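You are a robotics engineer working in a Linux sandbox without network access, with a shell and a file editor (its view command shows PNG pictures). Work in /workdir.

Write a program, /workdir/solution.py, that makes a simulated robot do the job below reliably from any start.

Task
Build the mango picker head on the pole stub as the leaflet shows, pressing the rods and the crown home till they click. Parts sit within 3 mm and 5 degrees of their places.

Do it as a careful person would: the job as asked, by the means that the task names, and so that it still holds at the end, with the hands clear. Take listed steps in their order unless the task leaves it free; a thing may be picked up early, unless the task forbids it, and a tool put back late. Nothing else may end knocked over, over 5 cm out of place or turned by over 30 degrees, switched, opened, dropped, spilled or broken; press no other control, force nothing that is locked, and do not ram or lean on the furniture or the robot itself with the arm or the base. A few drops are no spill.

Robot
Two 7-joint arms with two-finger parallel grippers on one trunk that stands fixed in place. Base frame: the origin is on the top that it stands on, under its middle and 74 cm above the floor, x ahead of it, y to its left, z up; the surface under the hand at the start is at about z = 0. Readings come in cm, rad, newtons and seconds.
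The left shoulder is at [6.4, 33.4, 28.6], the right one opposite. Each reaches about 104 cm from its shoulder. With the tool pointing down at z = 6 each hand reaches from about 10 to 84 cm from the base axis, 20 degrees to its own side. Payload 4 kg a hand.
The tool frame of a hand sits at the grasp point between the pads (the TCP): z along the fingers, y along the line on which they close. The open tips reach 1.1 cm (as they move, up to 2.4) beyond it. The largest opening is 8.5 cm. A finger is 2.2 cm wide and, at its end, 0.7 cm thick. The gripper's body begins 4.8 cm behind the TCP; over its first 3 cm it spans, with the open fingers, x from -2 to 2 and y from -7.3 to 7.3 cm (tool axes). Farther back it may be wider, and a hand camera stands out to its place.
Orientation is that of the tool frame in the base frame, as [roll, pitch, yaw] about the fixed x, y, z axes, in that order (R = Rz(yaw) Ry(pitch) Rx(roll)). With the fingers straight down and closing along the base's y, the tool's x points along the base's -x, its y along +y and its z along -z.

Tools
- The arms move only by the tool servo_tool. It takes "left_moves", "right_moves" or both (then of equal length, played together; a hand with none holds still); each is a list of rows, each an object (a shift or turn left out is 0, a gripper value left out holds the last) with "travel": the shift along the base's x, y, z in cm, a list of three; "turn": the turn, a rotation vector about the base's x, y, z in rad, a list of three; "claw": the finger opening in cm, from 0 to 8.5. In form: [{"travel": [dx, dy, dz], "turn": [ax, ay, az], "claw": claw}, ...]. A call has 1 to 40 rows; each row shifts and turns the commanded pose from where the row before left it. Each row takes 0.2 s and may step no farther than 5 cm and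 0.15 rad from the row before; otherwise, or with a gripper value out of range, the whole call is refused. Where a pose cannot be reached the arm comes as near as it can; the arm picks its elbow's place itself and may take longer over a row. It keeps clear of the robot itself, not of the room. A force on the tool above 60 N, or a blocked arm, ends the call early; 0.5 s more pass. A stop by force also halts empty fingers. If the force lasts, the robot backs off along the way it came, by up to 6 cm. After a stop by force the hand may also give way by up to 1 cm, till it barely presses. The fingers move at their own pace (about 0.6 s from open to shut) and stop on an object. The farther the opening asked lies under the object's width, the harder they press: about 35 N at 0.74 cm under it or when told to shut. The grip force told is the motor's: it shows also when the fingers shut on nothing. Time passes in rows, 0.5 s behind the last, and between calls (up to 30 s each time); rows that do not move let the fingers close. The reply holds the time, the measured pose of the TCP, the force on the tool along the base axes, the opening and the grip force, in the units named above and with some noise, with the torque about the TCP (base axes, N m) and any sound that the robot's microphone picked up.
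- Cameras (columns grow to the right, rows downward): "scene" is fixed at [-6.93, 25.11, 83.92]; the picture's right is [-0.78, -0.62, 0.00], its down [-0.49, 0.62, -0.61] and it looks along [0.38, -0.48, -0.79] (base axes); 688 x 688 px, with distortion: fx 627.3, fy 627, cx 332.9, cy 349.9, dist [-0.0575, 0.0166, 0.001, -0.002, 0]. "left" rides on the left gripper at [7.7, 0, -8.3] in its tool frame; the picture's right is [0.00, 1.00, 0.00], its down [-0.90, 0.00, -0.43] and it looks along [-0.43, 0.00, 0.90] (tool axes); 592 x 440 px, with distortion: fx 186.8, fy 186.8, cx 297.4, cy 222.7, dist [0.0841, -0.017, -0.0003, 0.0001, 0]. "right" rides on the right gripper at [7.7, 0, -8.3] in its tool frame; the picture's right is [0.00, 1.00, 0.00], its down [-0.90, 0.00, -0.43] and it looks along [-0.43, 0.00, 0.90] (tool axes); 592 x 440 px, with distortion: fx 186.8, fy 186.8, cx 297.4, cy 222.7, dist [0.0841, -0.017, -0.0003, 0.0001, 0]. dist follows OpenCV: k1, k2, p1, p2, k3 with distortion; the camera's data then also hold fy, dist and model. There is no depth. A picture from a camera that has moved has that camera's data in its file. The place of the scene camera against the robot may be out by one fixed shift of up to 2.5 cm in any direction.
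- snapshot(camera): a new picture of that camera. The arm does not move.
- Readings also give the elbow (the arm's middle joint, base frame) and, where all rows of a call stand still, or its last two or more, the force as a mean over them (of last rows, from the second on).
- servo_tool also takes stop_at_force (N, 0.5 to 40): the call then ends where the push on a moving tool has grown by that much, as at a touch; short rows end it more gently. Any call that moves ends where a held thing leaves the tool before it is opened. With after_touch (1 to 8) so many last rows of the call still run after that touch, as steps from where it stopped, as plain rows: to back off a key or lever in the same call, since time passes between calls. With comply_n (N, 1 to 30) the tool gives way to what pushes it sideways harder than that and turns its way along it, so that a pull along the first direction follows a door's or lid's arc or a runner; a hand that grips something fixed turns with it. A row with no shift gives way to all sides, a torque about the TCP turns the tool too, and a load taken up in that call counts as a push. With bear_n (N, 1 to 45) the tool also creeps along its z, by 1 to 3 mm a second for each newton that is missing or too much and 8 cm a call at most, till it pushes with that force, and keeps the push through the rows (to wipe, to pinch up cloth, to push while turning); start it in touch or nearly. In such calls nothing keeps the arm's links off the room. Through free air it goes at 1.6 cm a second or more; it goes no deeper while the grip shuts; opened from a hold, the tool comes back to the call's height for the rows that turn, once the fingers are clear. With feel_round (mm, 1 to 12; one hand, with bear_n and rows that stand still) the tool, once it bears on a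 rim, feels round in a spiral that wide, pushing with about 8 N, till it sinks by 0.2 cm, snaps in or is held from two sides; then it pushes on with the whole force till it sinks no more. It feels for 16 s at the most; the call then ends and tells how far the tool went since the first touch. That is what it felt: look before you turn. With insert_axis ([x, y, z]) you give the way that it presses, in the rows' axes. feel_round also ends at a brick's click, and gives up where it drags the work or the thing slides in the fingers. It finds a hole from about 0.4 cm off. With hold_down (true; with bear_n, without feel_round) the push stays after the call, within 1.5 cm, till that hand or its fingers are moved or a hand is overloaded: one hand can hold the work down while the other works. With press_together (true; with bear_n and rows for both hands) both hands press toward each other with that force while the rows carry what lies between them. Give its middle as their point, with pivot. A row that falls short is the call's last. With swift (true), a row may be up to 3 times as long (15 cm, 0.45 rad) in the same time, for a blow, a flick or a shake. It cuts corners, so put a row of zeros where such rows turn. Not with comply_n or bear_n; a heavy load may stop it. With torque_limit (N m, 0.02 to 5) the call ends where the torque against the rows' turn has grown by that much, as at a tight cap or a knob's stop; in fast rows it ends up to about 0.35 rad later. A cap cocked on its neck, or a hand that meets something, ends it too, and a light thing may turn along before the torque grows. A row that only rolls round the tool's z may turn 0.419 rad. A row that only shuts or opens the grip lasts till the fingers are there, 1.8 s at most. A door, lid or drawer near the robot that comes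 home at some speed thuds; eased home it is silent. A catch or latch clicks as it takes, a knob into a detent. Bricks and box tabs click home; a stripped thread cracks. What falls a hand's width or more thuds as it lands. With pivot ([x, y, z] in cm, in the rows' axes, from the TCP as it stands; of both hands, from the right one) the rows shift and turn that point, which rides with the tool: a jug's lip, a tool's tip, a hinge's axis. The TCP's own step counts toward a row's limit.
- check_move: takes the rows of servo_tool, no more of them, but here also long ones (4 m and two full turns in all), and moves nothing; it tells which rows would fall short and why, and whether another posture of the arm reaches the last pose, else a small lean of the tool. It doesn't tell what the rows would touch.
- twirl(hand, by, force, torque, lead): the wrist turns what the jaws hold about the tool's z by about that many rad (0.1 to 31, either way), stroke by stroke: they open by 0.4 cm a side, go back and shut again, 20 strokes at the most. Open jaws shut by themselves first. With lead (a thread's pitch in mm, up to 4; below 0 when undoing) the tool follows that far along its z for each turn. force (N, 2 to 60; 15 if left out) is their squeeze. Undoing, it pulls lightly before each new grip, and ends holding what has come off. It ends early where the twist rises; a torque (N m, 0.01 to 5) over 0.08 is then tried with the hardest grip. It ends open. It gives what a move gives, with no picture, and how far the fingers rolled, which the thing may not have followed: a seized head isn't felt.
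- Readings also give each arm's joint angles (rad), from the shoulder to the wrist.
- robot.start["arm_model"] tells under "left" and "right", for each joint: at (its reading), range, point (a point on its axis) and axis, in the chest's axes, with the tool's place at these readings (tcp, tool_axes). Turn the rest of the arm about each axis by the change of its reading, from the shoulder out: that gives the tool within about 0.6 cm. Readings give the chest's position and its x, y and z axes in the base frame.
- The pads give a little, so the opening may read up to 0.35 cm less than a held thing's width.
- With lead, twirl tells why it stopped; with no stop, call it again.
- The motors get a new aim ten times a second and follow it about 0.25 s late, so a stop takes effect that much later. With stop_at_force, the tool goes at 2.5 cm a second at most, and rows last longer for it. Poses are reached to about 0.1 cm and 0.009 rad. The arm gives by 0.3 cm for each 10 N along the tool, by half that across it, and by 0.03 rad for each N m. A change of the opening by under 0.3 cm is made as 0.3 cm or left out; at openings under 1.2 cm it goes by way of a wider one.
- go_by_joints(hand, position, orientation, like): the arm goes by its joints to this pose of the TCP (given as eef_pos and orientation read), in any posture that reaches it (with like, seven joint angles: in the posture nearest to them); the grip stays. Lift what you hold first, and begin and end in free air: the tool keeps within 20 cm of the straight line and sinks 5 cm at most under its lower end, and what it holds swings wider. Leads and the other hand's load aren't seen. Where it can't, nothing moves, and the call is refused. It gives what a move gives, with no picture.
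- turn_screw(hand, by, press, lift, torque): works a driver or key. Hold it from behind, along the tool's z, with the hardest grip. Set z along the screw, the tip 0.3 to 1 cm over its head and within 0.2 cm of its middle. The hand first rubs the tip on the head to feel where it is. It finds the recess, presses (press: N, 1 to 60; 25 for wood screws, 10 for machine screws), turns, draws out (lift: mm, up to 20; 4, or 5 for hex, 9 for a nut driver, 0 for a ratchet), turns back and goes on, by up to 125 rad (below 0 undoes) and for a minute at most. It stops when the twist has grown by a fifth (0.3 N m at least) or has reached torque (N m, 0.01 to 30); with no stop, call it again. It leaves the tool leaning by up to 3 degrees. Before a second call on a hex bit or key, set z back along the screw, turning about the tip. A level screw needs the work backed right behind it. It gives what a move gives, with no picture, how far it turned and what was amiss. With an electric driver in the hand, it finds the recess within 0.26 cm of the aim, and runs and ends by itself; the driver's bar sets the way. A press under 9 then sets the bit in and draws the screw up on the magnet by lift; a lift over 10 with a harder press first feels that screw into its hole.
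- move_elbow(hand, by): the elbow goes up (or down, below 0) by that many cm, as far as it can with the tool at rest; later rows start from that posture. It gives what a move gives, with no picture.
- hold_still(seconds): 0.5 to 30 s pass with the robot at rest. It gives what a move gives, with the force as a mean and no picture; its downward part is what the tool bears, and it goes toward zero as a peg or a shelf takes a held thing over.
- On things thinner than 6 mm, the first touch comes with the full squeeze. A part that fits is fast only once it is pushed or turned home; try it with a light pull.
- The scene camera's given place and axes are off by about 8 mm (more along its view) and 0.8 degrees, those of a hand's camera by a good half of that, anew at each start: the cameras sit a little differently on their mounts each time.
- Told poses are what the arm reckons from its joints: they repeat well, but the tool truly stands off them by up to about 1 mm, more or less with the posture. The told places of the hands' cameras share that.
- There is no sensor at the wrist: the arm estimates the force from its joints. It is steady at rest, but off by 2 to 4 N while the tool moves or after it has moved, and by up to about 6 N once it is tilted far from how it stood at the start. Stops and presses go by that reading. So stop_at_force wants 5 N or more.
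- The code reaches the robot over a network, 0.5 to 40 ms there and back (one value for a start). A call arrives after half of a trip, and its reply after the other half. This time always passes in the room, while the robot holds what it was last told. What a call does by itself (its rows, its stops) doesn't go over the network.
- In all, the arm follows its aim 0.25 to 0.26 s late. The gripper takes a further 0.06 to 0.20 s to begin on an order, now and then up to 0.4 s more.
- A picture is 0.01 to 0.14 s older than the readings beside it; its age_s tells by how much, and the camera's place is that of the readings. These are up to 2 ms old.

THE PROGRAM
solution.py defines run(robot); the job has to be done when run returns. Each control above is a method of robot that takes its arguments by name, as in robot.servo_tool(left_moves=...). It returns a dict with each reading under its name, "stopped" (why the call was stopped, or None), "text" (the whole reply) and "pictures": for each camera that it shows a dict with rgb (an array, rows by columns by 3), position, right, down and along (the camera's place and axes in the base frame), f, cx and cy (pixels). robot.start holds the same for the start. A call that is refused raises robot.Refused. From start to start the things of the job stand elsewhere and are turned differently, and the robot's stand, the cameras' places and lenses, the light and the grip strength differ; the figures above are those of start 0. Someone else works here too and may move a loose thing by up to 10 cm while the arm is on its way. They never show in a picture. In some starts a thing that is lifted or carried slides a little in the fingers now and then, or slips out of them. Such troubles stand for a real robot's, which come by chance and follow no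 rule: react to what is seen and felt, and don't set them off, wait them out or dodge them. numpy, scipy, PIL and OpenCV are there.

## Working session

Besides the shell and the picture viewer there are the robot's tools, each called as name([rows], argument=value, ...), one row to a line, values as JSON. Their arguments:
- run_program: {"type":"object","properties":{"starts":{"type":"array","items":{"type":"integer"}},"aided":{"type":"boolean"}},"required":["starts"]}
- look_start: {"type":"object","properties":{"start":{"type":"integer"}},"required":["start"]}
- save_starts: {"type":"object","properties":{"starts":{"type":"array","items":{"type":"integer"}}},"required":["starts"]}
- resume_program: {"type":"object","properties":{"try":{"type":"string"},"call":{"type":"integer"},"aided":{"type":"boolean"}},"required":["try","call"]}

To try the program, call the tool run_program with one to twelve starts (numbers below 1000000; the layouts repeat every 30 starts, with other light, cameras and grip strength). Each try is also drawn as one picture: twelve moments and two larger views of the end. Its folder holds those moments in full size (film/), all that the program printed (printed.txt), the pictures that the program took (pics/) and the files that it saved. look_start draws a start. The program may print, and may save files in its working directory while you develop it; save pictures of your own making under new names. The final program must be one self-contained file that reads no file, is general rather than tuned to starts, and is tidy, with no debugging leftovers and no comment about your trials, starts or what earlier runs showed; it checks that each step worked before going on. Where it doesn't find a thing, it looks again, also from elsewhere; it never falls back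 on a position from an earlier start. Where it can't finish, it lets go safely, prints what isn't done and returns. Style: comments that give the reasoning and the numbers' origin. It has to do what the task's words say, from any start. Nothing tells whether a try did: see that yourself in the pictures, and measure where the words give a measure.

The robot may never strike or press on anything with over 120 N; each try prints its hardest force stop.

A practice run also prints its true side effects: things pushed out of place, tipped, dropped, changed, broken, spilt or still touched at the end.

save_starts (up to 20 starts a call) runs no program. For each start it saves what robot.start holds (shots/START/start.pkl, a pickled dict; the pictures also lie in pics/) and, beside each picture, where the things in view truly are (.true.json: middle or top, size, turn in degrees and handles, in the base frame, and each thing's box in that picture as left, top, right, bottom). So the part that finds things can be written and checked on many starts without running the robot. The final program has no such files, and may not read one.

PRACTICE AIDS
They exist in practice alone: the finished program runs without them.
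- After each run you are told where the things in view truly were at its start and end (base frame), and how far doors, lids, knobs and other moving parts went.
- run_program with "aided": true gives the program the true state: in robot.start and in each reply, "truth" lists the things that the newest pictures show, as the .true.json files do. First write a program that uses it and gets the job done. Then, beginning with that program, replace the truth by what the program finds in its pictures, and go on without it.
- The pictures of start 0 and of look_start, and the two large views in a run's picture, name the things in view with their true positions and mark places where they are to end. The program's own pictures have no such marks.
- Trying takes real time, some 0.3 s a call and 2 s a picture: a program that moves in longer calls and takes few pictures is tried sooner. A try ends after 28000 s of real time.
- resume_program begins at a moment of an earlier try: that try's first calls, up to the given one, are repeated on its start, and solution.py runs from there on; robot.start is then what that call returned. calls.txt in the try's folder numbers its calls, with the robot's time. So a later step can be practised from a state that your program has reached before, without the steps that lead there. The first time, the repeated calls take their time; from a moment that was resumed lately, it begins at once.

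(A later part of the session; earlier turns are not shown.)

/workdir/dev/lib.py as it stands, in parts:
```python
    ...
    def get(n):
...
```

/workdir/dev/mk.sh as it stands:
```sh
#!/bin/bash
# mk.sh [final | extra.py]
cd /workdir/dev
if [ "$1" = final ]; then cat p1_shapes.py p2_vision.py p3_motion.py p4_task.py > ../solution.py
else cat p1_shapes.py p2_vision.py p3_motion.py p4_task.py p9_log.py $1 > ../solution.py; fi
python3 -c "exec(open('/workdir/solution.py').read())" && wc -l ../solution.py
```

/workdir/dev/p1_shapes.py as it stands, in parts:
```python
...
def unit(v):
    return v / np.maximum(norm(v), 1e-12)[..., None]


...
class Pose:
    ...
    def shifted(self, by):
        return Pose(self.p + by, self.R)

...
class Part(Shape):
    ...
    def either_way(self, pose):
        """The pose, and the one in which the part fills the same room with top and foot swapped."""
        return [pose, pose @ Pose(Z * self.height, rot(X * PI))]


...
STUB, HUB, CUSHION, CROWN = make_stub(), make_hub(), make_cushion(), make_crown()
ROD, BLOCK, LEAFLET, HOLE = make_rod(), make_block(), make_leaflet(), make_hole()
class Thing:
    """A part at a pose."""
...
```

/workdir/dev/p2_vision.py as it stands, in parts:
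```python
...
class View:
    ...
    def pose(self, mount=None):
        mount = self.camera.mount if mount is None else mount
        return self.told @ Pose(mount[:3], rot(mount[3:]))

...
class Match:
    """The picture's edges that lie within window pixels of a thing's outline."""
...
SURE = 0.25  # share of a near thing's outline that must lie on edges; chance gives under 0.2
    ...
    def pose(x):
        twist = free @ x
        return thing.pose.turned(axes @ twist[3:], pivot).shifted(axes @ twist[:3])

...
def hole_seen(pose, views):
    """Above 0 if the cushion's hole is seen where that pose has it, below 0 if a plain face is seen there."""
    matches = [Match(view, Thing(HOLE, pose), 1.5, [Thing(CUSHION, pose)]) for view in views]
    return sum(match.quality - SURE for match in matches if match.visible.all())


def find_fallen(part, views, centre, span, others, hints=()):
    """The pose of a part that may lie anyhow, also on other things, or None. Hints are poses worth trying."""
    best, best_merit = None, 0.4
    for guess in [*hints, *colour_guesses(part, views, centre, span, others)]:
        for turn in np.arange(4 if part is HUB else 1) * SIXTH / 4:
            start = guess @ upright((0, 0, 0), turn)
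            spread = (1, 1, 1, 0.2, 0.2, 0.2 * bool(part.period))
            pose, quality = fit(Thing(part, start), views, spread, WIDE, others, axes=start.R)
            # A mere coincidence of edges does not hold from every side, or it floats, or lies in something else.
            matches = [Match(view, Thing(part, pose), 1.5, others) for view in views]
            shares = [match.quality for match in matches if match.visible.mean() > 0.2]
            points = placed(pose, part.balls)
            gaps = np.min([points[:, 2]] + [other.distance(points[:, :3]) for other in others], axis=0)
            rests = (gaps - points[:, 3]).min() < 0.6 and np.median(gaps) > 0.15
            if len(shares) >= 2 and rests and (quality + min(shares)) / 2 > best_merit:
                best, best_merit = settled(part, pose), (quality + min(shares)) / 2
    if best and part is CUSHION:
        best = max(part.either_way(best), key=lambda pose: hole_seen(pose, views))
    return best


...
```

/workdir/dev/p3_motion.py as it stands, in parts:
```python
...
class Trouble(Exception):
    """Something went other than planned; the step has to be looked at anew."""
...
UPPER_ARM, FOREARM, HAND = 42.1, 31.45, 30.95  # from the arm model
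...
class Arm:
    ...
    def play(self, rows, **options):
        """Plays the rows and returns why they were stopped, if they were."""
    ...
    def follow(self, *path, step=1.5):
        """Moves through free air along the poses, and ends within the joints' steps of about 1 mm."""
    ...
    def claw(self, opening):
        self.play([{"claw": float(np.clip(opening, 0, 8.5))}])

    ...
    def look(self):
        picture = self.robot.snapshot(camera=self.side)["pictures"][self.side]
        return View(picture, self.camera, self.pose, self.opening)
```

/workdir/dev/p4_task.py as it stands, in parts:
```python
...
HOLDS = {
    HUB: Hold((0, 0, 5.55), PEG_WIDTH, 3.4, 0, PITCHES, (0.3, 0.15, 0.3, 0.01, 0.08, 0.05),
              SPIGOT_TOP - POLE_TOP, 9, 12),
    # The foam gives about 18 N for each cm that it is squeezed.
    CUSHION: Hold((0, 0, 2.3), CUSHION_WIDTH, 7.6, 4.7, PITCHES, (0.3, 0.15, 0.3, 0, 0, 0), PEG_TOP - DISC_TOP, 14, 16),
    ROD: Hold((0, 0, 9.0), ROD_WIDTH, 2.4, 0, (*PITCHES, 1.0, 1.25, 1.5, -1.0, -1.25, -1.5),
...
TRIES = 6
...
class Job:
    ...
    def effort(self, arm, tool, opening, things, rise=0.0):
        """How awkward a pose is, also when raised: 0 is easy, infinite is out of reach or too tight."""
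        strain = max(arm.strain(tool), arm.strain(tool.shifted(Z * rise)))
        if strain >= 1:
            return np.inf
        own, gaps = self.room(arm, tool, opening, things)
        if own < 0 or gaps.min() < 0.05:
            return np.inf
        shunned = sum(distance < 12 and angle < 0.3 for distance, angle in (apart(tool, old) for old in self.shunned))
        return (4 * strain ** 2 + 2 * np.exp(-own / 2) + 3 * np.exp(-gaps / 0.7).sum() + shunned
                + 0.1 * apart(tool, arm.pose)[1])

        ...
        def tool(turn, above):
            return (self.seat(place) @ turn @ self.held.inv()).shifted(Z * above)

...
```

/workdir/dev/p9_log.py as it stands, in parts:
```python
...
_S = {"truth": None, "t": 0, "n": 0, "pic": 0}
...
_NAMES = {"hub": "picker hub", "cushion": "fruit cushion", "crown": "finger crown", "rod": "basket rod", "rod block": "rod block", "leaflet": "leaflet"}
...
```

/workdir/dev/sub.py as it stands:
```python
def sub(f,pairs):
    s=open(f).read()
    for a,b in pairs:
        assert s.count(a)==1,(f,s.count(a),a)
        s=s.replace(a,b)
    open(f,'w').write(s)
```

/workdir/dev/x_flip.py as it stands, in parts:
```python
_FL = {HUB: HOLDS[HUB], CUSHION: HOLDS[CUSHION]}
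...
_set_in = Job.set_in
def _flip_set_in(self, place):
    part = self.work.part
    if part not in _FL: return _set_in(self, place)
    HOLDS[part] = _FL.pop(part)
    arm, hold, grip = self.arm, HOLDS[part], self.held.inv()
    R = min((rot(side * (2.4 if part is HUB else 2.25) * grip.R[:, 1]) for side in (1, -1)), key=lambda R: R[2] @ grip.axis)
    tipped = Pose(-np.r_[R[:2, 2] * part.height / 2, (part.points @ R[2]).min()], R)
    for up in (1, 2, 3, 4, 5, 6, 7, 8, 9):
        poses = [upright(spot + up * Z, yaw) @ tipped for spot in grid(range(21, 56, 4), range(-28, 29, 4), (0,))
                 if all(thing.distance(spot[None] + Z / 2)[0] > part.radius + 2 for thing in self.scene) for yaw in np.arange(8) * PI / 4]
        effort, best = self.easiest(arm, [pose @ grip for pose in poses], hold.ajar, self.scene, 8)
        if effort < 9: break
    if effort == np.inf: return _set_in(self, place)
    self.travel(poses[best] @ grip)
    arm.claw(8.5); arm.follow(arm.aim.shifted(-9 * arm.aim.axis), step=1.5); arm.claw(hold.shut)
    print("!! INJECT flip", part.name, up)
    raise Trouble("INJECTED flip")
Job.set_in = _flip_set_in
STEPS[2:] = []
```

run_program(starts=[5,0,29,13], aided=true)

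```text
start 5: the program ran to its end; ended at 619 s after 233 calls; force stops 0; side effects: none; picture: runs/021_start5/film.png
truly, at the start (base frame, cm): picker hub middle [29.6, 5.4, 3.0], turned 175.0 degrees; fruit cushion middle [44.6, 1.7, 1.6], turned 139.0 degrees; basket rod middle [33.6, -17.6, 6.3], turned -96.0 degrees; basket rod middle [33.0, -22.5, 6.3], turned -96.0 degrees; basket rod middle [32.4, -27.5, 6.3], turned -96.0 degrees; basket rod middle [39.0, -18.2, 6.3], turned -96.0 degrees; basket rod middle [38.5, -23.2, 6.3], turned -96.0 degrees; basket rod middle [37.9, -28.1, 6.3], turned -96.0 degrees; finger crown middle [22.0, 24.3, 3.5], turned 40.0 degrees; rod block middle [35.7, -22.8, 1.7], turned -96.0 degrees; leaflet middle [67.9, -4.1, 13.3], turned -79.0 degrees
truly, at the end (base frame, cm): picker hub middle [34.0, -5.0, 8.0], turned -150.0 degrees; fruit cushion middle [44.8, 2.3, 1.6], turned -102.0 degrees; basket rod middle [33.6, -17.6, 6.3], turned -96.0 degrees; basket rod middle [33.0, -22.5, 6.3], turned -96.0 degrees; basket rod middle [32.4, -27.5, 6.3], turned -96.0 degrees; basket rod middle [39.0, -18.2, 6.3], turned -96.0 degrees; basket rod middle [38.5, -23.2, 6.3], turned -96.0 degrees; basket rod middle [37.9, -28.1, 6.3], turned -96.0 degrees; finger crown middle [22.0, 24.3, 3.5], turned 40.0 degrees; rod block middle [35.7, -22.8, 1.7], turned -96.0 degrees
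!! INJECT flip hub 3
Mishap with the hub: INJECTED flip
found hub: ([50.3, 21.3, 3.2], 39)  | err [0.14, 0.1, -0.08] dyaw 6.8 tilt 40 z [-4.1, 10.6]
!! INJECT flip cushion 5
Mishap with the cushion: INJECTED flip
Mishap with the cushion: a move was refused: it found no way there; nothing moved
found cushion: ([52.7, -24.3, 1.6], 180)  | err [-0.04, -0.08, -0.05] dyaw -0.0 tilt 180 z [0.0, 3.1]
found cushion: ([54.1, 27.2, 2.8], 88)  | err [0.22, 0.11, -0.14] dyaw 0.0 tilt 90 z [-1.2, 6.9]
Mishap with the cushion: the cushion does not go into its place
Mishap with the cushion: the cushion does not go into its place
found cushion: ([44.5, 1.3, 1.6], 180)  | err [-0.05, -0.08, -0.05] dyaw 0.0 tilt 180 z [0.0, 3.1]
found cushion: ([54.9, 27.9, 2.4], 55)  | err [0.99, 0.1, -0.4] dyaw -0.0 tilt 90 z [-0.6, 6.3]
Mishap with the cushion: the cushion is not in the fingers as it was taken
Mishap with the cushion: the cushion is not in the fingers as it was taken
Stopped: the cushion could not be fitted in 6 tries. Not fitted: cushion
calls 232 pics 55 cpu 79

start 0: the program ran to its end; ended at 840 s after 300 calls; force stops 0; side effects: none; picture: runs/021_start0/film.png
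truly, at the start (base frame, cm): picker hub middle [48.5, -9.4, 3.0], turned 73.0 degrees; fruit cushion middle [15.4, 9.8, 1.6], turned 128.0 degrees; basket rod middle [22.0, -22.6, 6.3], turned -76.0 degrees; basket rod middle [23.3, -27.4, 6.3], turned -76.0 degrees; basket rod middle [24.5, -32.3, 6.3], turned -76.0 degrees; basket rod middle [27.4, -21.2, 6.3], turned -76.0 degrees; basket rod middle [28.6, -26.0, 6.3], turned -76.0 degrees; basket rod middle [29.9, -30.9, 6.3], turned -76.0 degrees; finger crown middle [20.3, -3.8, 3.5], turned 27.0 degrees; leaflet middle [68.0, -7.1, 13.3], turned -90.0 degrees; rod block middle [26.0, -26.7, 1.7], turned -76.0 degrees
truly, at the end (base frame, cm): picker hub middle [34.0, -5.0, 8.0], turned -30.0 degrees; fruit cushion middle [14.9, 9.6, 1.6], turned -13.0 degrees; basket rod middle [22.0, -22.6, 6.3], turned -76.0 degrees; basket rod middle [23.3, -27.4, 6.3], turned -76.0 degrees; basket rod middle [24.5, -32.3, 6.3], turned -76.0 degrees; basket rod middle [27.4, -21.2, 6.3], turned -76.0 degrees; basket rod middle [28.6, -26.0, 6.3], turned -76.0 degrees; basket rod middle [29.9, -30.9, 6.3], turned -76.0 degrees; finger crown middle [20.3, -3.8, 3.5], turned 27.0 degrees
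!! INJECT flip hub 3
Mishap with the hub: INJECTED flip
found hub: ([48.0, -1.4, 3.3], 39)  | err [0.04, -0.2, 0.04] dyaw -6.2 tilt 40 z [-4.1, 10.6]
!! INJECT flip cushion 5
Mishap with the cushion: INJECTED flip
found cushion: ([52.6, 24.4, 1.6], 180)  | err [-0.01, -0.13, -0.05] dyaw 0.0 tilt 180 z [0.0, 3.1]
found cushion: ([44.6, -29.0, 2.8], 93)  | err [0.04, -0.1, -0.12] dyaw -0.0 tilt 87 z [-1.3, 7.0]
Mishap with the cushion: the cushion does not go into its place
Mishap with the cushion: the cushion's place cannot be reached
found cushion: ([14.6, 8.9, 1.6], 180)  | err [-0.01, -0.25, -0.05] dyaw -0.0 tilt 180 z [0.0, 3.1]
found cushion: ([13.8, 14.9, 1.5], 180)  | err [-0.08, -0.17, -0.05] dyaw -0.0 tilt 180 z [0.0, 3.1]
found cushion: ([45.6, -29.1, 2.7], 94)  | err [0.19, 0.17, -0.11] dyaw 0.0 tilt 90 z [-0.6, 6.3]
Mishap with the cushion: the cushion does not go into its place
Mishap with the cushion: the cushion does not go into its place
found cushion: ([14.6, 9.1, 1.5], 180)  | err [-0.06, -0.18, -0.05] dyaw 0.0 tilt 180 z [0.0, 3.1]
found cushion: ([44.6, -29.0, 2.8], 91)  | err [0.05, -0.06, -0.05] dyaw -0.0 tilt 90 z [-0.6, 6.3]
Mishap with the cushion: the cushion does not go into its place
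Stopped: the cushion could not be fitted in 6 tries. Not fitted: cushion
calls 300 pics 72 cpu 104

start 29: the program ran to its end; ended at 514 s after 208 calls; force stops 0; side effects: none; picture: runs/021_start29/film.png
truly, at the start (base frame, cm): picker hub middle [18.1, 18.1, 3.0], turned 169.0 degrees; fruit cushion middle [43.1, -12.9, 1.6], turned 135.0 degrees; basket rod middle [21.6, -22.4, 6.3], turned -103.0 degrees; basket rod middle [20.5, -27.3, 6.3], turned -103.0 degrees; basket rod middle [19.3, -32.2, 6.3], turned -103.0 degrees; basket rod middle [26.9, -23.6, 6.3], turned -103.0 degrees; basket rod middle [25.8, -28.5, 6.3], turned -103.0 degrees; basket rod middle [24.7, -33.4, 6.3], turned -103.0 degrees; finger crown middle [35.7, 28.1, 3.5], turned 165.0 degrees; leaflet middle [64.0, -16.1, 13.3], turned -95.0 degrees; rod block middle [23.1, -27.9, 1.7], turned -103.0 degrees
truly, at the end (base frame, cm): picker hub middle [29.0, -5.0, 8.0], turned -90.0 degrees; fruit cushion middle [29.1, -5.0, 10.6], turned 65.0 degrees; basket rod middle [21.6, -22.4, 6.3], turned -103.0 degrees; basket rod middle [20.5, -27.3, 6.3], turned -103.0 degrees; basket rod middle [19.3, -32.2, 6.3], turned -103.0 degrees; basket rod middle [26.9, -23.6, 6.3], turned -103.0 degrees; basket rod middle [25.8, -28.5, 6.3], turned -103.0 degrees; basket rod middle [24.7, -33.4, 6.3], turned -103.0 degrees; finger crown middle [35.7, 28.1, 3.5], turned 165.0 degrees; leaflet middle [64.1, -16.2, 13.3], turned -96.0 degrees; rod block middle [23.1, -27.9, 1.7], turned -103.0 degrees
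!! INJECT flip hub 4
Mishap with the hub: INJECTED flip
found hub: ([53.5, 22.5, 3.0], 180)  | err [-0.08, 0.2, -0.0] dyaw -1.1 tilt 180 z [0.0, 6.0]
Mishap with the hub: stopped in row 12 (left hand): the held thing left the tool; the commanded pose is now the measured one
found hub: ([41.6, -7.4, 3.0], 0)  | err [-0.08, 0.14, -0.0] dyaw 0.1 tilt 0 z [0.0, 6.0]
!! INJECT flip cushion 5
Mishap with the cushion: INJECTED flip
found cushion: ([46.6, 6.9, 1.6], 180)  | err [-0.15, 0.1, -0.05] dyaw -0.0 tilt 180 z [0.0, 3.1]
Mishap with the cushion: stopped in row 13 (left hand): the held thing left the tool; the commanded pose is now the measured one
found cushion: ([44.6, -13.4, 1.5], 180)  | err [-0.11, 0.23, -0.05] dyaw 0.0 tilt 180 z [0.0, 3.1]
Mishap with the cushion: stopped in row 5 (left hand): the held thing left the tool; the commanded pose is now the measured one
found cushion: ([45.9, -11.6, 1.5], 180)  | err [-0.13, 0.13, -0.05] dyaw -0.0 tilt 180 z [0.0, 3.1]
found cushion: ([44.3, -16.7, 2.8], 89)  | err [-0.12, 0.09, 0.01] dyaw -0.0 tilt 90 z [-0.6, 6.3]
The picker head is built; the six rods and the crown clicked.
calls 208 pics 52 cpu 94

start 13: the program ran to its end; ended at 124 s after 54 calls; force stops 0; side effects: pressed on partition with the arm or base; picture: runs/021_start13/film.png
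truly, at the start (base frame, cm): picker hub middle [9.2, 16.4, 3.0], turned 14.0 degrees; fruit cushion middle [34.5, 6.0, 1.6], turned -74.0 degrees; basket rod middle [21.7, -16.4, 6.3], turned -98.0 degrees; basket rod middle [21.0, -21.3, 6.3], turned -98.0 degrees; basket rod middle [20.3, -26.3, 6.3], turned -98.0 degrees; basket rod middle [27.1, -17.1, 6.3], turned -98.0 degrees; basket rod middle [26.4, -22.1, 6.3], turned -98.0 degrees; basket rod middle [25.8, -27.0, 6.3], turned -98.0 degrees; finger crown middle [27.0, 26.8, 3.5], turned -175.0 degrees; leaflet middle [62.2, -10.3, 13.3], turned -85.0 degrees; rod block middle [23.7, -21.7, 1.7], turned -98.0 degrees
truly, at the end (base frame, cm): picker hub middle [47.2, 14.6, 3.3], turned -105.0 degrees; fruit cushion middle [34.5, 6.0, 1.6], turned -74.0 degrees; basket rod middle [21.7, -16.4, 6.3], turned -98.0 degrees; basket rod middle [21.0, -21.3, 6.3], turned -98.0 degrees; basket rod middle [20.3, -26.3, 6.3], turned -98.0 degrees; basket rod middle [27.1, -17.1, 6.3], turned -98.0 degrees; basket rod middle [26.4, -22.1, 6.3], turned -98.0 degrees; basket rod middle [25.8, -27.0, 6.3], turned -98.0 degrees; finger crown middle [27.0, 26.8, 3.5], turned -175.0 degrees
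!! INJECT flip hub 3
Mishap with the hub: INJECTED flip
Mishap with the hub: stopped in row 5 (left hand): the arm was blocked (upper arm on something outside); the commanded pose is now
Mishap with the hub: stopped in row 3 (left hand): the arm was blocked (upper arm on something outside); the commanded pose is now
Mishap with the hub: stopped in row 3 (left hand): the arm was blocked (upper arm on something outside); the commanded pose is now
Mishap with the hub: stopped in row 3 (left hand): the arm was blocked (upper arm on something outside); the commanded pose is now
Mishap with the hub: stopped in row 3 (left hand): the arm was blocked (upper arm on something outside); the commanded pose is now
Stopped: the hub could not be fitted in 6 tries. Not fitted: hub, cushion
The hand could not be taken away: stopped in row 3 (left hand): the arm was blocked (upper arm on something outside); the commande
calls 54 pics 13 cpu 10
```

```bash
cd /workdir/runs; sed -n '/> take hub/,$p' 021_start13/log.txt | grep "  #" | cut -c1-190 | head -18
```

```text
> take hub  #30
> choose hub  #30
   #31 t81 l servo 1 {'claw': 3.4} p[31.85, -4.04, 16.04] F[-0.1, -0.8, 1.5] w3.35/0.1 el[35.89, 25.31, 57.2] q3 -1.21 q7 1.13  
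   #32 t86 l servo 21  p[15.05, 12.87, 10.49] F[-1.8, -1.7, -1.5] w3.35/0.1 el[36.09, 17.98, 53.88] q3 -0.53 q7 -0.50  
   #34 t88 l servo 1  p[14.86, 12.89, 10.55] F[-2.7, -1.3, -1.4] w3.35/0.1 el[36.0, 18.24, 54.1] q3 -0.53 q7 -0.51  
   #36 t89 l servo 1  p[14.78, 12.99, 10.53] F[-2.9, -1.7, -1.8] w3.35/0.1 el[36.0, 18.29, 54.22] q3 -0.53 q7 -0.51  
   #37 t94 l servo 25 {'stop_at_force': 8} p[9.81, 15.99, 6.32] F[-2.2, -0.6, -1.4] w3.35/0.0 el[36.8, 16.58, 52.21] q3 -0.51 q7 -0.52  
   #38 t96 l servo 1 {'claw': 0.0} p[9.77, 15.94, 6.31] F[-3.0, -0.3, -0.7] w1.76/40.7 el[36.81, 16.59, 52.11] q3 -0.52 q7 -0.52  
   #39 t96 l servo 2  p[9.82, 15.96, 8.32] F[-2.3, -1.0, -3.5] w1.76/41.0 el[35.89, 17.52, 53.9] q3 -0.53 q7 -0.52  
   #40 t105 l servo 31  p[53.03, 31.03, 6.79] F[-0.8, 0.3, 0.8] w1.76/40.8 el[22.4, 68.3, 12.6] q3 -1.59 q7 1.62  
   #41 t106 l servo 1 {'claw': 8.5} p[53.01, 31.01, 6.76] F[-0.9, 0.4, 1.6] w8.5/0.1 el[22.4, 68.3, 12.6] q3 -1.59 q7 1.62  
   #42 t108 l servo 6  p[52.93, 39.98, 7.92] F[-0.2, -0.7, 1.2] w8.5/0.1 el[21.7, 69.6, 15.11] q3 -1.61 q7 1.70  
   #43 t109 l servo 1 {'claw': 0.0} p[52.93, 39.95, 7.89] F[-0.3, -0.6, 1.3] w0.0/33.3 el[21.79, 69.61, 15.11] q3 -1.61 q7 1.70  
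> recover  #43
   #44 t110 l servo 1 {'claw': 3.0} p[52.93, 39.95, 7.89] F[-0.2, -0.5, 1.2] w3.0/0.1 el[21.79, 69.61, 15.11] q3 -1.61 q7 1.70  
   #45 t114 l servo 17  p[52.98, 39.98, 32.09] F[-1.5, -0.3, 1.8] w3.0/0.0 el[22.4, 71.78, 29.29] q3 -1.78 q7 1.37  
   #46 t116 l servo 28  p[53.03, 38.56, 32.05] F[0.7, -0.8, 1.5] w3.0/0.0 el[15.51, 73.79, 32.51] q3 -1.77 q7 1.24 {'the left upper arm leant on something, up to 55 N': '', 'hardest press of
> recover  #46
```

View /workdir/runs/021_start13/film.png

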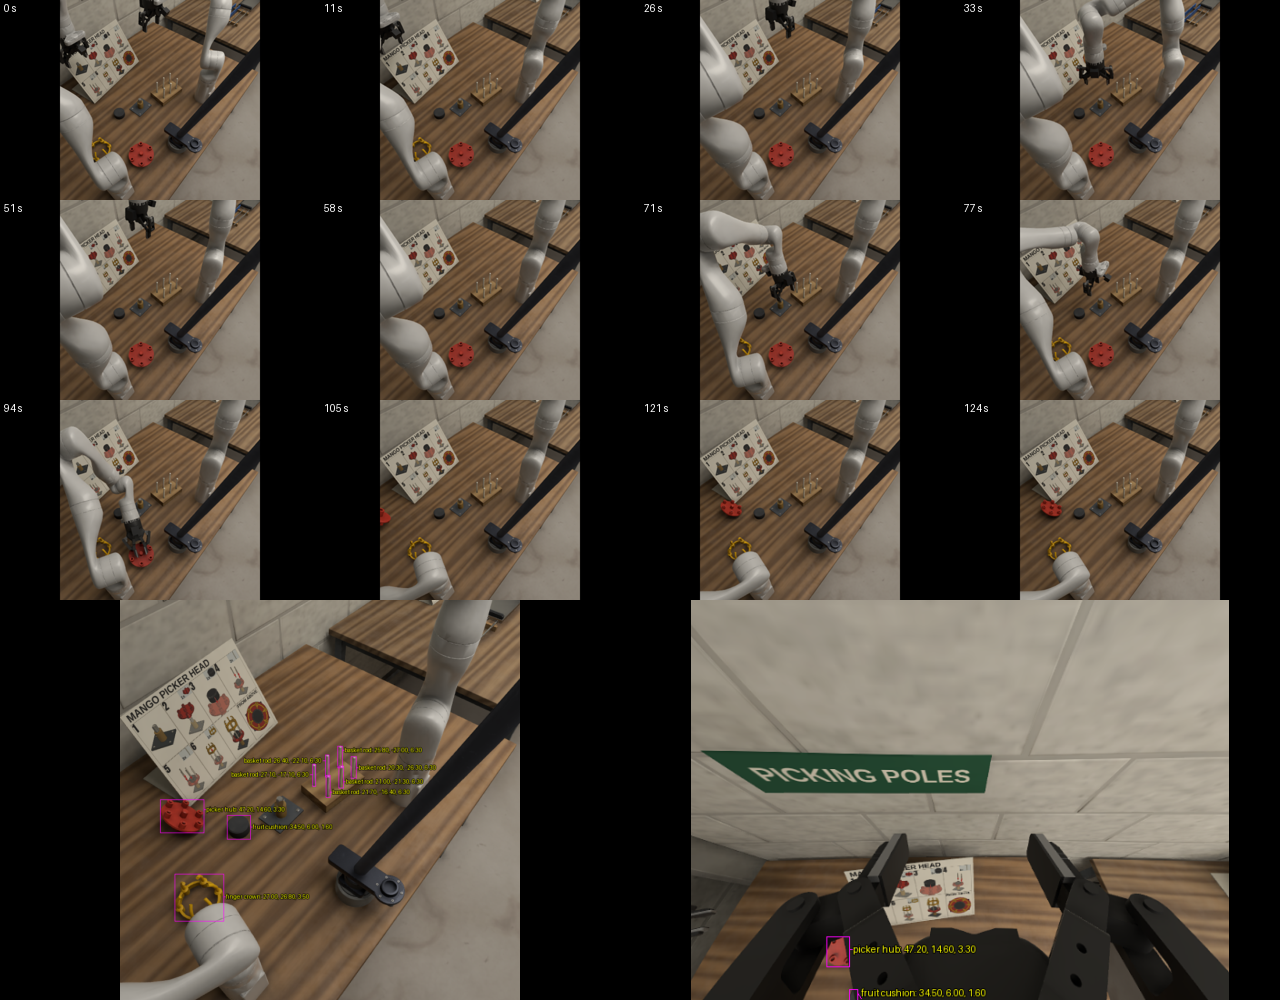

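```bash
cd /workdir/runs; cat > ../dev/elb.py <<'E'
import re,glob,sys
for f in sorted(sum((glob.glob(f'/workdir/runs/{a}_start*/log.txt') for a in sys.argv[1:]),[])):
    m={'l':[],'r':[]}
    for l in open(f):
        g=re.match(r'   #(\d+) t\d+ (\w) \w+ .*? p(\[.*?\]) .* el(\[.*?\])',l)
        if g: m[g[2]].append((eval(g[4]),eval(g[3]),g[1]))
    o=[]
    for s,sg in (('l',1),('r',-1)):
        e=max(m[s],key=lambda x:sg*x[0][1]); o.append(f'{s} {e[0][1]:.0f}(z{e[0][2]:.0f} #{e[2]}) zmin {min(x[0][2] for x in m[s]):.0f} xmin {min(x[0][0] for x in m[s]):.0f}')
    print(f.split('/')[-2][4:],*o,end=' | ' )
    print()
E
python3 ../dev/elb.py 012 013 014 016 018 | awk '{printf "%s\n",$0}' | head -50; ls -d *start24
```

```text
start1 l 40(z66 #210) zmin 50 xmin 5 r -34(z71 #3) zmin 59 xmin 5 | 
start11 l 34(z71 #4) zmin 62 xmin 5 r -38(z67 #16) zmin 67 xmin 5 | 
start2 l 34(z71 #4) zmin 66 xmin 5 r -38(z67 #1) zmin 67 xmin 5 | 
start24 l 38(z60 #32) zmin 47 xmin 5 r -42(z67 #1) zmin 43 xmin 5 | 
start3 l 48(z66 #2) zmin 60 xmin 5 r -34(z71 #3) zmin 60 xmin 5 | 
start4 l 39(z64 #224) zmin 57 xmin 5 r -34(z71 #78) zmin 52 xmin 5 | 
start5 l 34(z71 #4) zmin 56 xmin 5 r -47(z65 #1) zmin 54 xmin 5 | 
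start8 l 35(z70 #2) zmin 70 xmin 5 r -34(z69 #1) zmin 56 xmin 5 | 
start10 l 34(z70 #2) zmin 56 xmin 5 r -38(z69 #1) zmin 45 xmin 4 | 
start11 l 39(z65 #229) zmin 47 xmin 5 r -38(z69 #86) zmin 67 xmin 5 | 
start12 l 44(z63 #225) zmin 54 xmin 5 r -42(z68 #1) zmin 54 xmin 5 | 
start13 l 34(z71 #213) zmin 52 xmin 5 r -49(z66 #1) zmin 52 xmin 5 | 
start14 l 50(z63 #216) zmin 39 xmin 5 r -53(z65 #1) zmin 65 xmin 5 | 
start15 l 34(z71 #71) zmin 56 xmin 5 r -37(z67 #223) zmin 47 xmin 4 | 
start2 l 34(z71 #4) zmin 48 xmin 5 r -38(z67 #1) zmin 51 xmin 0 | 
start3 l 48(z66 #2) zmin 57 xmin 5 r -34(z71 #3) zmin 44 xmin 5 | 
start6 l 47(z61 #213) zmin 53 xmin 5 r -35(z69 #1) zmin 58 xmin 5 | 
start7 l 37(z66 #116) zmin 50 xmin 5 r -47(z66 #1) zmin 55 xmin 4 | 
start8 l 35(z70 #2) zmin 63 xmin 5 r -34(z69 #1) zmin 49 xmin 5 | 
start9 l 44(z62 #32) zmin 47 xmin 5 r -55(z62 #1) zmin 61 xmin 5 | 
start16 l 34(z71 #4) zmin 50 xmin 5 r -48(z65 #1) zmin 49 xmin 5 | 
start17 l 35(z64 #32) zmin 59 xmin 5 r -48(z66 #1) zmin 58 xmin 5 | 
start18 l 11(z51 #2) zmin 51 xmin 33 r -34(z70 #1) zmin 70 xmin 11 | 
start19 l 44(z67 #2) zmin 56 xmin 4 r -34(z71 #100) zmin 55 xmin 4 | 
start20 l 35(z69 #2) zmin 59 xmin 5 r -49(z65 #1) zmin 55 xmin 5 | 
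start21 l 34(z71 #4) zmin 53 xmin 5 r -39(z61 #15) zmin 58 xmin 5 | 
start22 l 34(z71 #73) zmin 57 xmin 5 r -48(z66 #1) zmin 58 xmin 5 | 
start23 l 34(z71 #4) zmin 48 xmin 5 r -34(z71 #3) zmin 54 xmin 5 | 
start25 l 34(z71 #4) zmin 51 xmin 5 r -38(z67 #15) zmin 56 xmin 5 | 
start26 l 34(z71 #4) zmin 51 xmin 5 r -39(z67 #149) zmin 47 xmin 5 | 
start27 l 34(z71 #4) zmin 44 xmin 5 r -54(z62 #1) zmin 53 xmin 5 | 
start28 l 39(z67 #229) zmin 47 xmin 5 r -46(z68 #132) zmin 65 xmin 5 | 
start11 l 36(z66 #285) zmin 49 xmin 5 r -44(z67 #167) zmin 67 xmin 4 | 
start17 l 48(z63 #89) zmin 53 xmin 5 r -48(z66 #1) zmin 58 xmin 2 | 
start29 l 44(z53 #300) zmin 49 xmin 4 r -41(z69 #128) zmin 58 xmin -2 | 
start7 l 46(z37 #198) zmin 34 xmin 3 r -47(z66 #1) zmin 39 xmin 5 | 
start0 l 34(z71 #4) zmin 46 xmin 5 r -43(z60 #163) zmin 50 xmin 4 | 
start1 l 39(z67 #284) zmin 48 xmin 5 r -34(z71 #3) zmin 59 xmin 5 | 
start2 l 34(z71 #4) zmin 53 xmin 5 r -38(z67 #1) zmin 51 xmin -1 | 
start29 l 38(z70 #122) zmin 57 xmin -0 r -38(z70 #269) zmin 57 xmin -2 | 
start3 l 53(z54 #71) zmin 51 xmin 5 r -34(z71 #3) zmin 60 xmin 5 | 
start4 l 46(z53 #297) zmin 53 xmin 3 r -34(z71 #45) zmin 56 xmin 5 | 
start5 l 38(z70 #70) zmin 56 xmin 0 r -47(z65 #1) zmin 58 xmin 0 | 
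start6 l 41(z63 #38) zmin 52 xmin 5 r -42(z58 #204) zmin 55 xmin 5 | 
010_start24
012_start24
017_start24
```

```bash
cd /workdir; python3 -c "
from PIL import Image
import glob
fs=['shots/24/pics/000_scene.png']+sorted(glob.glob('runs/012_start24/pics/*.png'))[3:5]
ims=[Image.open(f).convert('RGB') for f in fs]
ims=[i.resize((int(i.width*330/i.height),330)) for i in ims]
W=sum(i.width for i in ims); o=Image.new('RGB',(W,330)); x=0
for i in ims: o.paste(i,(x,0)); x+=i.width
o.save('/tmp/c.png'); print(fs)"; ls shots/24 shots/24/pics | head -20
```

```text
['shots/24/pics/000_scene.png', 'runs/012_start24/pics/009_right.png', 'runs/012_start24/pics/011_right.png']
shots/24:
pics
start.pkl

shots/24/pics:
000_left.json
000_left.png
000_left.true.json
000_right.json
000_right.png
000_right.true.json
000_scene.json
000_scene.png
000_scene.true.json
```

View /tmp/c.png

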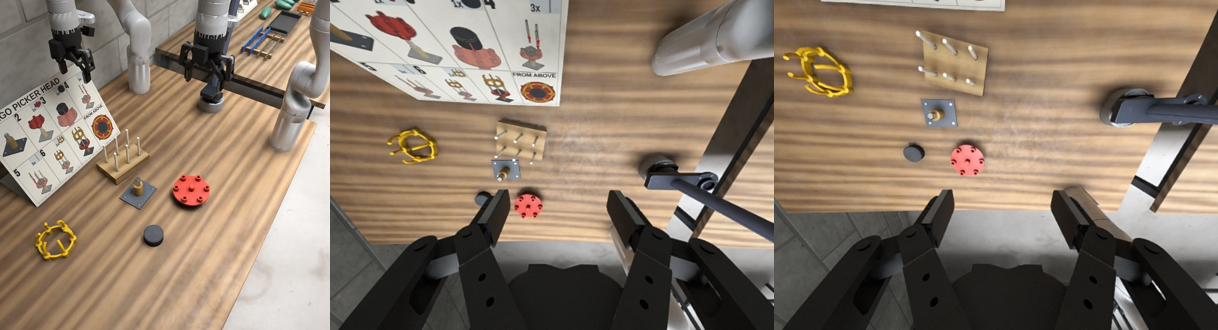

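```bash
cd /workdir/dev; python3 - <<'E'
from sub import sub
sub('p2_vision.py',[
('''    matches = [Match(view, Thing(HOLE, pose), 1.5, [Thing(CUSHION, pose)]) for view in views]
    return sum(match.quality - SURE for match in matches if match.visible.all())
''','''    matches = [Match(view, Thing(HOLE, pose), 1.5) for view in views if unit(pose.p - view.pose().p) @ pose.axis > 0.6]
    return sum(match.quality - SURE for match in matches if match.visible.all())
'''),
('''    if best and part is CUSHION:
        best = max(part.either_way(best), key=lambda pose: hole_seen(pose, views))
''','''    if best and part is CUSHION:  # on its side it shows neither face well; then the hints decide
        best = max(part.either_way(best),
                   key=lambda pose: hole_seen(pose, views) + sum(0.1 * pose.axis @ hint.axis for hint in hints))
'''),
])
sub('p4_task.py',[
('''        if strain >= 1:
            return np.inf
''','''        outward = arm.sign * (tool.p - HAND * tool.axis)[1] - max(arm.sign * tool.p[1], abs(arm.shoulder[1]))
        if strain >= 1 or outward > 8:  # beside the robot there may be a wall
            return np.inf
'''),
])
sub('x_flip.py',[
("    if part not in _FL: return _set_in(self, place)\n    HOLDS[part] = _FL.pop(part)\n",
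 "    if part not in _FL: return _set_in(self, place)\n    HOLDS[part] = _FL.pop(part); _N[part] = _N.get(part, 0) + 1\n"),
("arm.claw(8.5); arm.follow(arm.aim.shifted(-9 * arm.aim.axis), step=1.5)","arm.play([{'claw': 8.5, 'travel': (-4 * arm.aim.axis).tolist()}] * 3 + [{}] * 4); arm.aim = arm.pose; arm.look()"),
('''    raise Trouble("INJECTED flip")''','''    t = [t for t in _S["truth"] if t["name"] == _NAMES[part.name]]
    if part is HUB and _N[part] < 3 and not (t and t[0]["tilt"] > 150): _FL[part] = HOLDS[part]; HOLDS[part] = replace(HOLDS[part], pitches=(0.95,))
    raise Trouble("INJECTED flip")'''),
("STEPS[2:] = []","STEPS[2:] = []; _N = {}; TRIES = 8"),
])
E
export OMP_NUM_THREADS=1; python3 t_plan.py | grep -c XXX; ./mk.sh x_flip.py
```

```text
0
1752 ../solution.py
```

run_program(starts=[5,0,13,7], aided=true)

```text
start 5: the program ran to its end; ended at 792 s after 302 calls; force stops 0; side effects: none; picture: runs/022_start5/film.png
truly, at the start (base frame, cm): picker hub middle [29.6, 5.4, 3.0], turned 175.0 degrees; fruit cushion middle [44.6, 1.7, 1.6], turned 139.0 degrees; basket rod middle [33.6, -17.6, 6.3], turned -96.0 degrees; basket rod middle [33.0, -22.5, 6.3], turned -96.0 degrees; basket rod middle [32.4, -27.5, 6.3], turned -96.0 degrees; basket rod middle [39.0, -18.2, 6.3], turned -96.0 degrees; basket rod middle [38.5, -23.2, 6.3], turned -96.0 degrees; basket rod middle [37.9, -28.1, 6.3], turned -96.0 degrees; finger crown middle [22.0, 24.3, 3.5], turned 40.0 degrees; rod block middle [35.7, -22.8, 1.7], turned -96.0 degrees; leaflet middle [67.9, -4.1, 13.3], turned -79.0 degrees
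truly, at the end (base frame, cm): picker hub middle [34.0, -5.0, 8.0], turned -150.0 degrees; fruit cushion middle [53.2, -28.8, 2.8], turned 180.0 degrees; basket rod middle [33.6, -17.6, 6.3], turned -96.0 degrees; basket rod middle [33.0, -22.5, 6.3], turned -96.0 degrees; basket rod middle [32.4, -27.5, 6.3], turned -96.0 degrees; basket rod middle [39.0, -18.2, 6.3], turned -96.0 degrees; basket rod middle [38.5, -23.2, 6.3], turned -96.0 degrees; basket rod middle [37.9, -28.1, 6.3], turned -96.0 degrees; finger crown middle [22.0, 24.3, 3.5], turned 40.0 degrees; rod block middle [35.7, -22.8, 1.7], turned -96.0 degrees
!! INJECT flip hub 3
Mishap with the hub: INJECTED flip
found hub: ([46.1, 22.9, 3.0], 180)  | err [0.11, 0.04, 0.0] dyaw -5.2 tilt 180 z [0.0, 6.0]
Mishap with the hub: the fingers did not get hold of the hub
found hub: ([46.1, 23.0, 3.0], 180)  | err [0.1, 0.06, 0.0] dyaw 11.4 tilt 180 z [0.0, 6.0]
found hub: ([53.6, -27.8, 3.3], 39)  | err [0.01, -0.08, 0.05] dyaw 6.1 tilt 40 z [-4.1, 10.6]
!! INJECT flip cushion 5
Mishap with the cushion: INJECTED flip
found cushion: ([53.1, -22.1, 1.5], 180)  | err [-0.04, -0.07, -0.05] dyaw 0.0 tilt 180 z [0.0, 3.1]
found cushion: ([54.9, 28.6, 2.4], 57)  | err [0.98, 0.16, -0.52] dyaw -0.0 tilt 87 z [-1.3, 7.0]
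Mishap with the cushion: the cushion is not in the fingers as it was taken
Mishap with the cushion: the cushion is not in the fingers as it was taken
Mishap with the cushion: stopped in row 6 (right hand): the held thing left the tool; the commanded pose is now the measured one
found cushion: ([46.8, 1.1, 1.6], 180)  | err [-0.01, -0.04, -0.05] dyaw 0.0 tilt 180 z [0.0, 3.1]
found cushion: ([54.9, 28.2, 2.4], 55)  | err [0.98, 0.08, -0.42] dyaw 0.0 tilt 90 z [-0.6, 6.3]
Mishap with the cushion: the cushion is not in the fingers as it was taken
Mishap with the cushion: the cushion is not in the fingers as it was taken
found cushion: ([43.5, 1.8, 1.6], 180)  | err [-0.04, -0.01, -0.05] dyaw 0.0 tilt 180 z [0.0, 3.1]
found cushion: ([53.2, -28.6, 2.7], 87)  | err [-0.01, 0.23, -0.05] dyaw 0.0 tilt 90 z [-0.6, 6.3]
Mishap with the cushion: the cushion cannot be reached
found cushion: ([53.2, -28.9, 2.8], 89)  | err [-0.01, -0.06, 0.01] dyaw -0.0 tilt 90 z [-0.6, 6.3]
Mishap with the cushion: the cushion cannot be reached
Stopped: the cushion could not be fitted in 8 tries. Not fitted: cushion
calls 302 pics 79 cpu 128

start 0: the program ran to its end; ended at 663 s after 251 calls; force stops 0; side effects: none; picture: runs/022_start0/film.png
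truly, at the start (base frame, cm): picker hub middle [48.5, -9.4, 3.0], turned 73.0 degrees; fruit cushion middle [15.4, 9.8, 1.6], turned 128.0 degrees; basket rod middle [22.0, -22.6, 6.3], turned -76.0 degrees; basket rod middle [23.3, -27.4, 6.3], turned -76.0 degrees; basket rod middle [24.5, -32.3, 6.3], turned -76.0 degrees; basket rod middle [27.4, -21.2, 6.3], turned -76.0 degrees; basket rod middle [28.6, -26.0, 6.3], turned -76.0 degrees; basket rod middle [29.9, -30.9, 6.3], turned -76.0 degrees; finger crown middle [20.3, -3.8, 3.5], turned 27.0 degrees; leaflet middle [68.0, -7.1, 13.3], turned -90.0 degrees; rod block middle [26.0, -26.7, 1.7], turned -76.0 degrees
truly, at the end (base frame, cm): picker hub middle [34.0, -5.0, 8.0], turned 30.0 degrees; fruit cushion middle [53.9, 28.7, 2.9], turned 87.0 degrees; basket rod middle [22.0, -22.6, 6.3], turned -76.0 degrees; basket rod middle [23.3, -27.4, 6.3], turned -76.0 degrees; basket rod middle [24.5, -32.3, 6.3], turned -76.0 degrees; basket rod middle [27.4, -21.2, 6.3], turned -76.0 degrees; basket rod middle [28.6, -26.0, 6.3], turned -76.0 degrees; basket rod middle [29.9, -30.9, 6.3], turned -76.0 degrees; finger crown middle [20.3, -3.8, 3.5], turned 27.0 degrees
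!! INJECT flip hub 3
Mishap with the hub: INJECTED flip
found hub: ([52.1, 21.7, 3.0], 180)  | err [0.14, -0.12, -0.0] dyaw -7.7 tilt 180 z [0.0, 6.0]
Mishap with the hub: the fingers did not get hold of the hub
found hub: ([52.1, 21.6, 3.0], 180)  | err [0.1, -0.15, -0.0] dyaw 5.1 tilt 180 z [0.0, 6.0]
found hub: ([40.7, -28.6, 3.3], 38)  | err [0.08, 0.01, 0.03] dyaw 0.2 tilt 39 z [-2.7, 9.3]
!! INJECT flip cushion 5
Mishap with the cushion: INJECTED flip
found cushion: ([41.8, 16.6, 2.7], 91)  | err [-0.19, 0.07, -0.08] dyaw 0.0 tilt 90 z [-0.6, 6.3]
Mishap with the cushion: the cushion does not go into its place
Mishap with the cushion: the cushion does not go into its place
found cushion: ([15.1, 9.7, 1.6], 180)  | err [-0.01, 0.02, -0.05] dyaw -0.0 tilt 180 z [0.0, 3.1]
found cushion: ([54.1, 28.5, 2.8], 89)  | err [0.17, -0.16, -0.14] dyaw 0.0 tilt 87 z [-1.3, 7.0]
Mishap with the cushion: the cushion cannot be reached
found cushion: ([54.1, 28.5, 2.8], 88)  | err [0.16, -0.17, -0.15] dyaw 0.0 tilt 87 z [-1.3, 7.0]
Mishap with the cushion: the cushion cannot be reached
found cushion: ([54.1, 28.5, 2.8], 88)  | err [0.17, -0.18, -0.09] dyaw 0.0 tilt 87 z [-1.3, 7.0]
Mishap with the cushion: the cushion cannot be reached
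found cushion: ([54.1, 28.5, 2.7], 88)  | err [0.16, -0.17, -0.17] dyaw 0.0 tilt 87 z [-1.3, 7.0]
Mishap with the cushion: the cushion cannot be reached
found cushion: ([54.0, 28.5, 2.7], 87)  | err [0.14, -0.16, -0.16] dyaw -0.0 tilt 87 z [-1.3, 7.0]
Mishap with the cushion: the cushion cannot be reached
Stopped: the cushion could not be fitted in 8 tries. Not fitted: cushion
calls 251 pics 72 cpu 122

start 13: the program ran to its end; ended at 385 s after 151 calls; force stops 0; side effects: none; picture: runs/022_start13/film.png
truly, at the start (base frame, cm): picker hub middle [9.2, 16.4, 3.0], turned 14.0 degrees; fruit cushion middle [34.5, 6.0, 1.6], turned -74.0 degrees; basket rod middle [21.7, -16.4, 6.3], turned -98.0 degrees; basket rod middle [21.0, -21.3, 6.3], turned -98.0 degrees; basket rod middle [20.3, -26.3, 6.3], turned -98.0 degrees; basket rod middle [27.1, -17.1, 6.3], turned -98.0 degrees; basket rod middle [26.4, -22.1, 6.3], turned -98.0 degrees; basket rod middle [25.8, -27.0, 6.3], turned -98.0 degrees; finger crown middle [27.0, 26.8, 3.5], turned -175.0 degrees; leaflet middle [62.2, -10.3, 13.3], turned -85.0 degrees; rod block middle [23.7, -21.7, 1.7], turned -98.0 degrees
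truly, at the end (base frame, cm): picker hub middle [29.0, -5.0, 8.0], turned 30.0 degrees; fruit cushion middle [29.0, -4.9, 10.6], turned -135.0 degrees; basket rod middle [21.7, -16.4, 6.3], turned -98.0 degrees; basket rod middle [21.0, -21.3, 6.3], turned -98.0 degrees; basket rod middle [20.3, -26.3, 6.3], turned -98.0 degrees; basket rod middle [27.1, -17.1, 6.3], turned -98.0 degrees; basket rod middle [26.4, -22.1, 6.3], turned -98.0 degrees; basket rod middle [25.8, -27.0, 6.3], turned -98.0 degrees; finger crown middle [27.0, 26.8, 3.5], turned -175.0 degrees
Mishap with the hub: the arm is at the end of its joints' range
Mishap with the hub: the arm is at the end of its joints' range
Mishap with the hub: the arm is at the end of its joints' range
Mishap with the hub: the arm is at the end of its joints' range
Mishap with the hub: the arm is at the end of its joints' range
Mishap with the hub: the arm is at the end of its joints' range
found hub: ([8.8, 16.2, 3.0], 0)  | err [-0.24, -0.03, 0.0] dyaw 0.2 tilt 0 z [0.0, 6.0]
!! INJECT flip cushion 5
Mishap with the cushion: INJECTED flip
found cushion: ([54.3, 14.8, 1.6], 0)  | err [-0.1, -0.07, -0.05] dyaw -0.0 tilt 0 z [0.0, 3.1]
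The picker head is built; the six rods and the crown clicked.
calls 151 pics 34 cpu 42

start 7: the program ran to its end; ended at 150 s after 73 calls; force stops 0; side effects: none; picture: runs/022_start7/film.png
truly, at the start (base frame, cm): picker hub middle [17.7, -2.7, 3.0], turned 154.0 degrees; fruit cushion middle [42.3, 1.0, 1.6], turned -96.0 degrees; basket rod middle [38.4, -7.6, 6.3], turned -103.0 degrees; basket rod middle [37.3, -12.5, 6.3], turned -103.0 degrees; basket rod middle [36.2, -17.3, 6.3], turned -103.0 degrees; basket rod middle [43.8, -8.8, 6.3], turned -103.0 degrees; basket rod middle [42.7, -13.7, 6.3], turned -103.0 degrees; basket rod middle [41.6, -18.6, 6.3], turned -103.0 degrees; finger crown middle [30.1, 20.6, 3.5], turned 72.0 degrees; leaflet middle [66.7, 0.5, 13.3], turned -89.0 degrees; rod block middle [40.0, -13.1, 1.7], turned -103.0 degrees
truly, at the end (base frame, cm): fruit cushion middle [47.5, -28.1, 1.6], turned -33.0 degrees; basket rod middle [42.7, -13.7, 6.3], turned -103.0 degrees; basket rod middle [41.6, -18.6, 6.3], turned -103.0 degrees; finger crown middle [30.1, 20.6, 3.5], turned 72.0 degrees; rod block middle [40.0, -13.1, 1.7], turned -103.0 degrees; leaflet middle [66.7, 0.5, 13.3], turned -89.0 degrees
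Mishap with the hub: there is no free way for the arm
!! INJECT flip cushion 4
Mishap with the cushion: INJECTED flip
Mishap with the cushion: there is no free way for the arm
Mishap with the cushion: there is no free way for the arm
Mishap with the cushion: there is no free way for the arm
Mishap with the cushion: there is no free way for the arm
Mishap with the cushion: there is no free way for the arm
Mishap with the cushion: there is no free way for the arm
Mishap with the cushion: there is no free way for the arm
Stopped: the cushion could not be fitted in 8 tries. Not fitted: cushion
The hand could not be taken away: there is no free way for the arm
calls 73 pics 19 cpu 10
```

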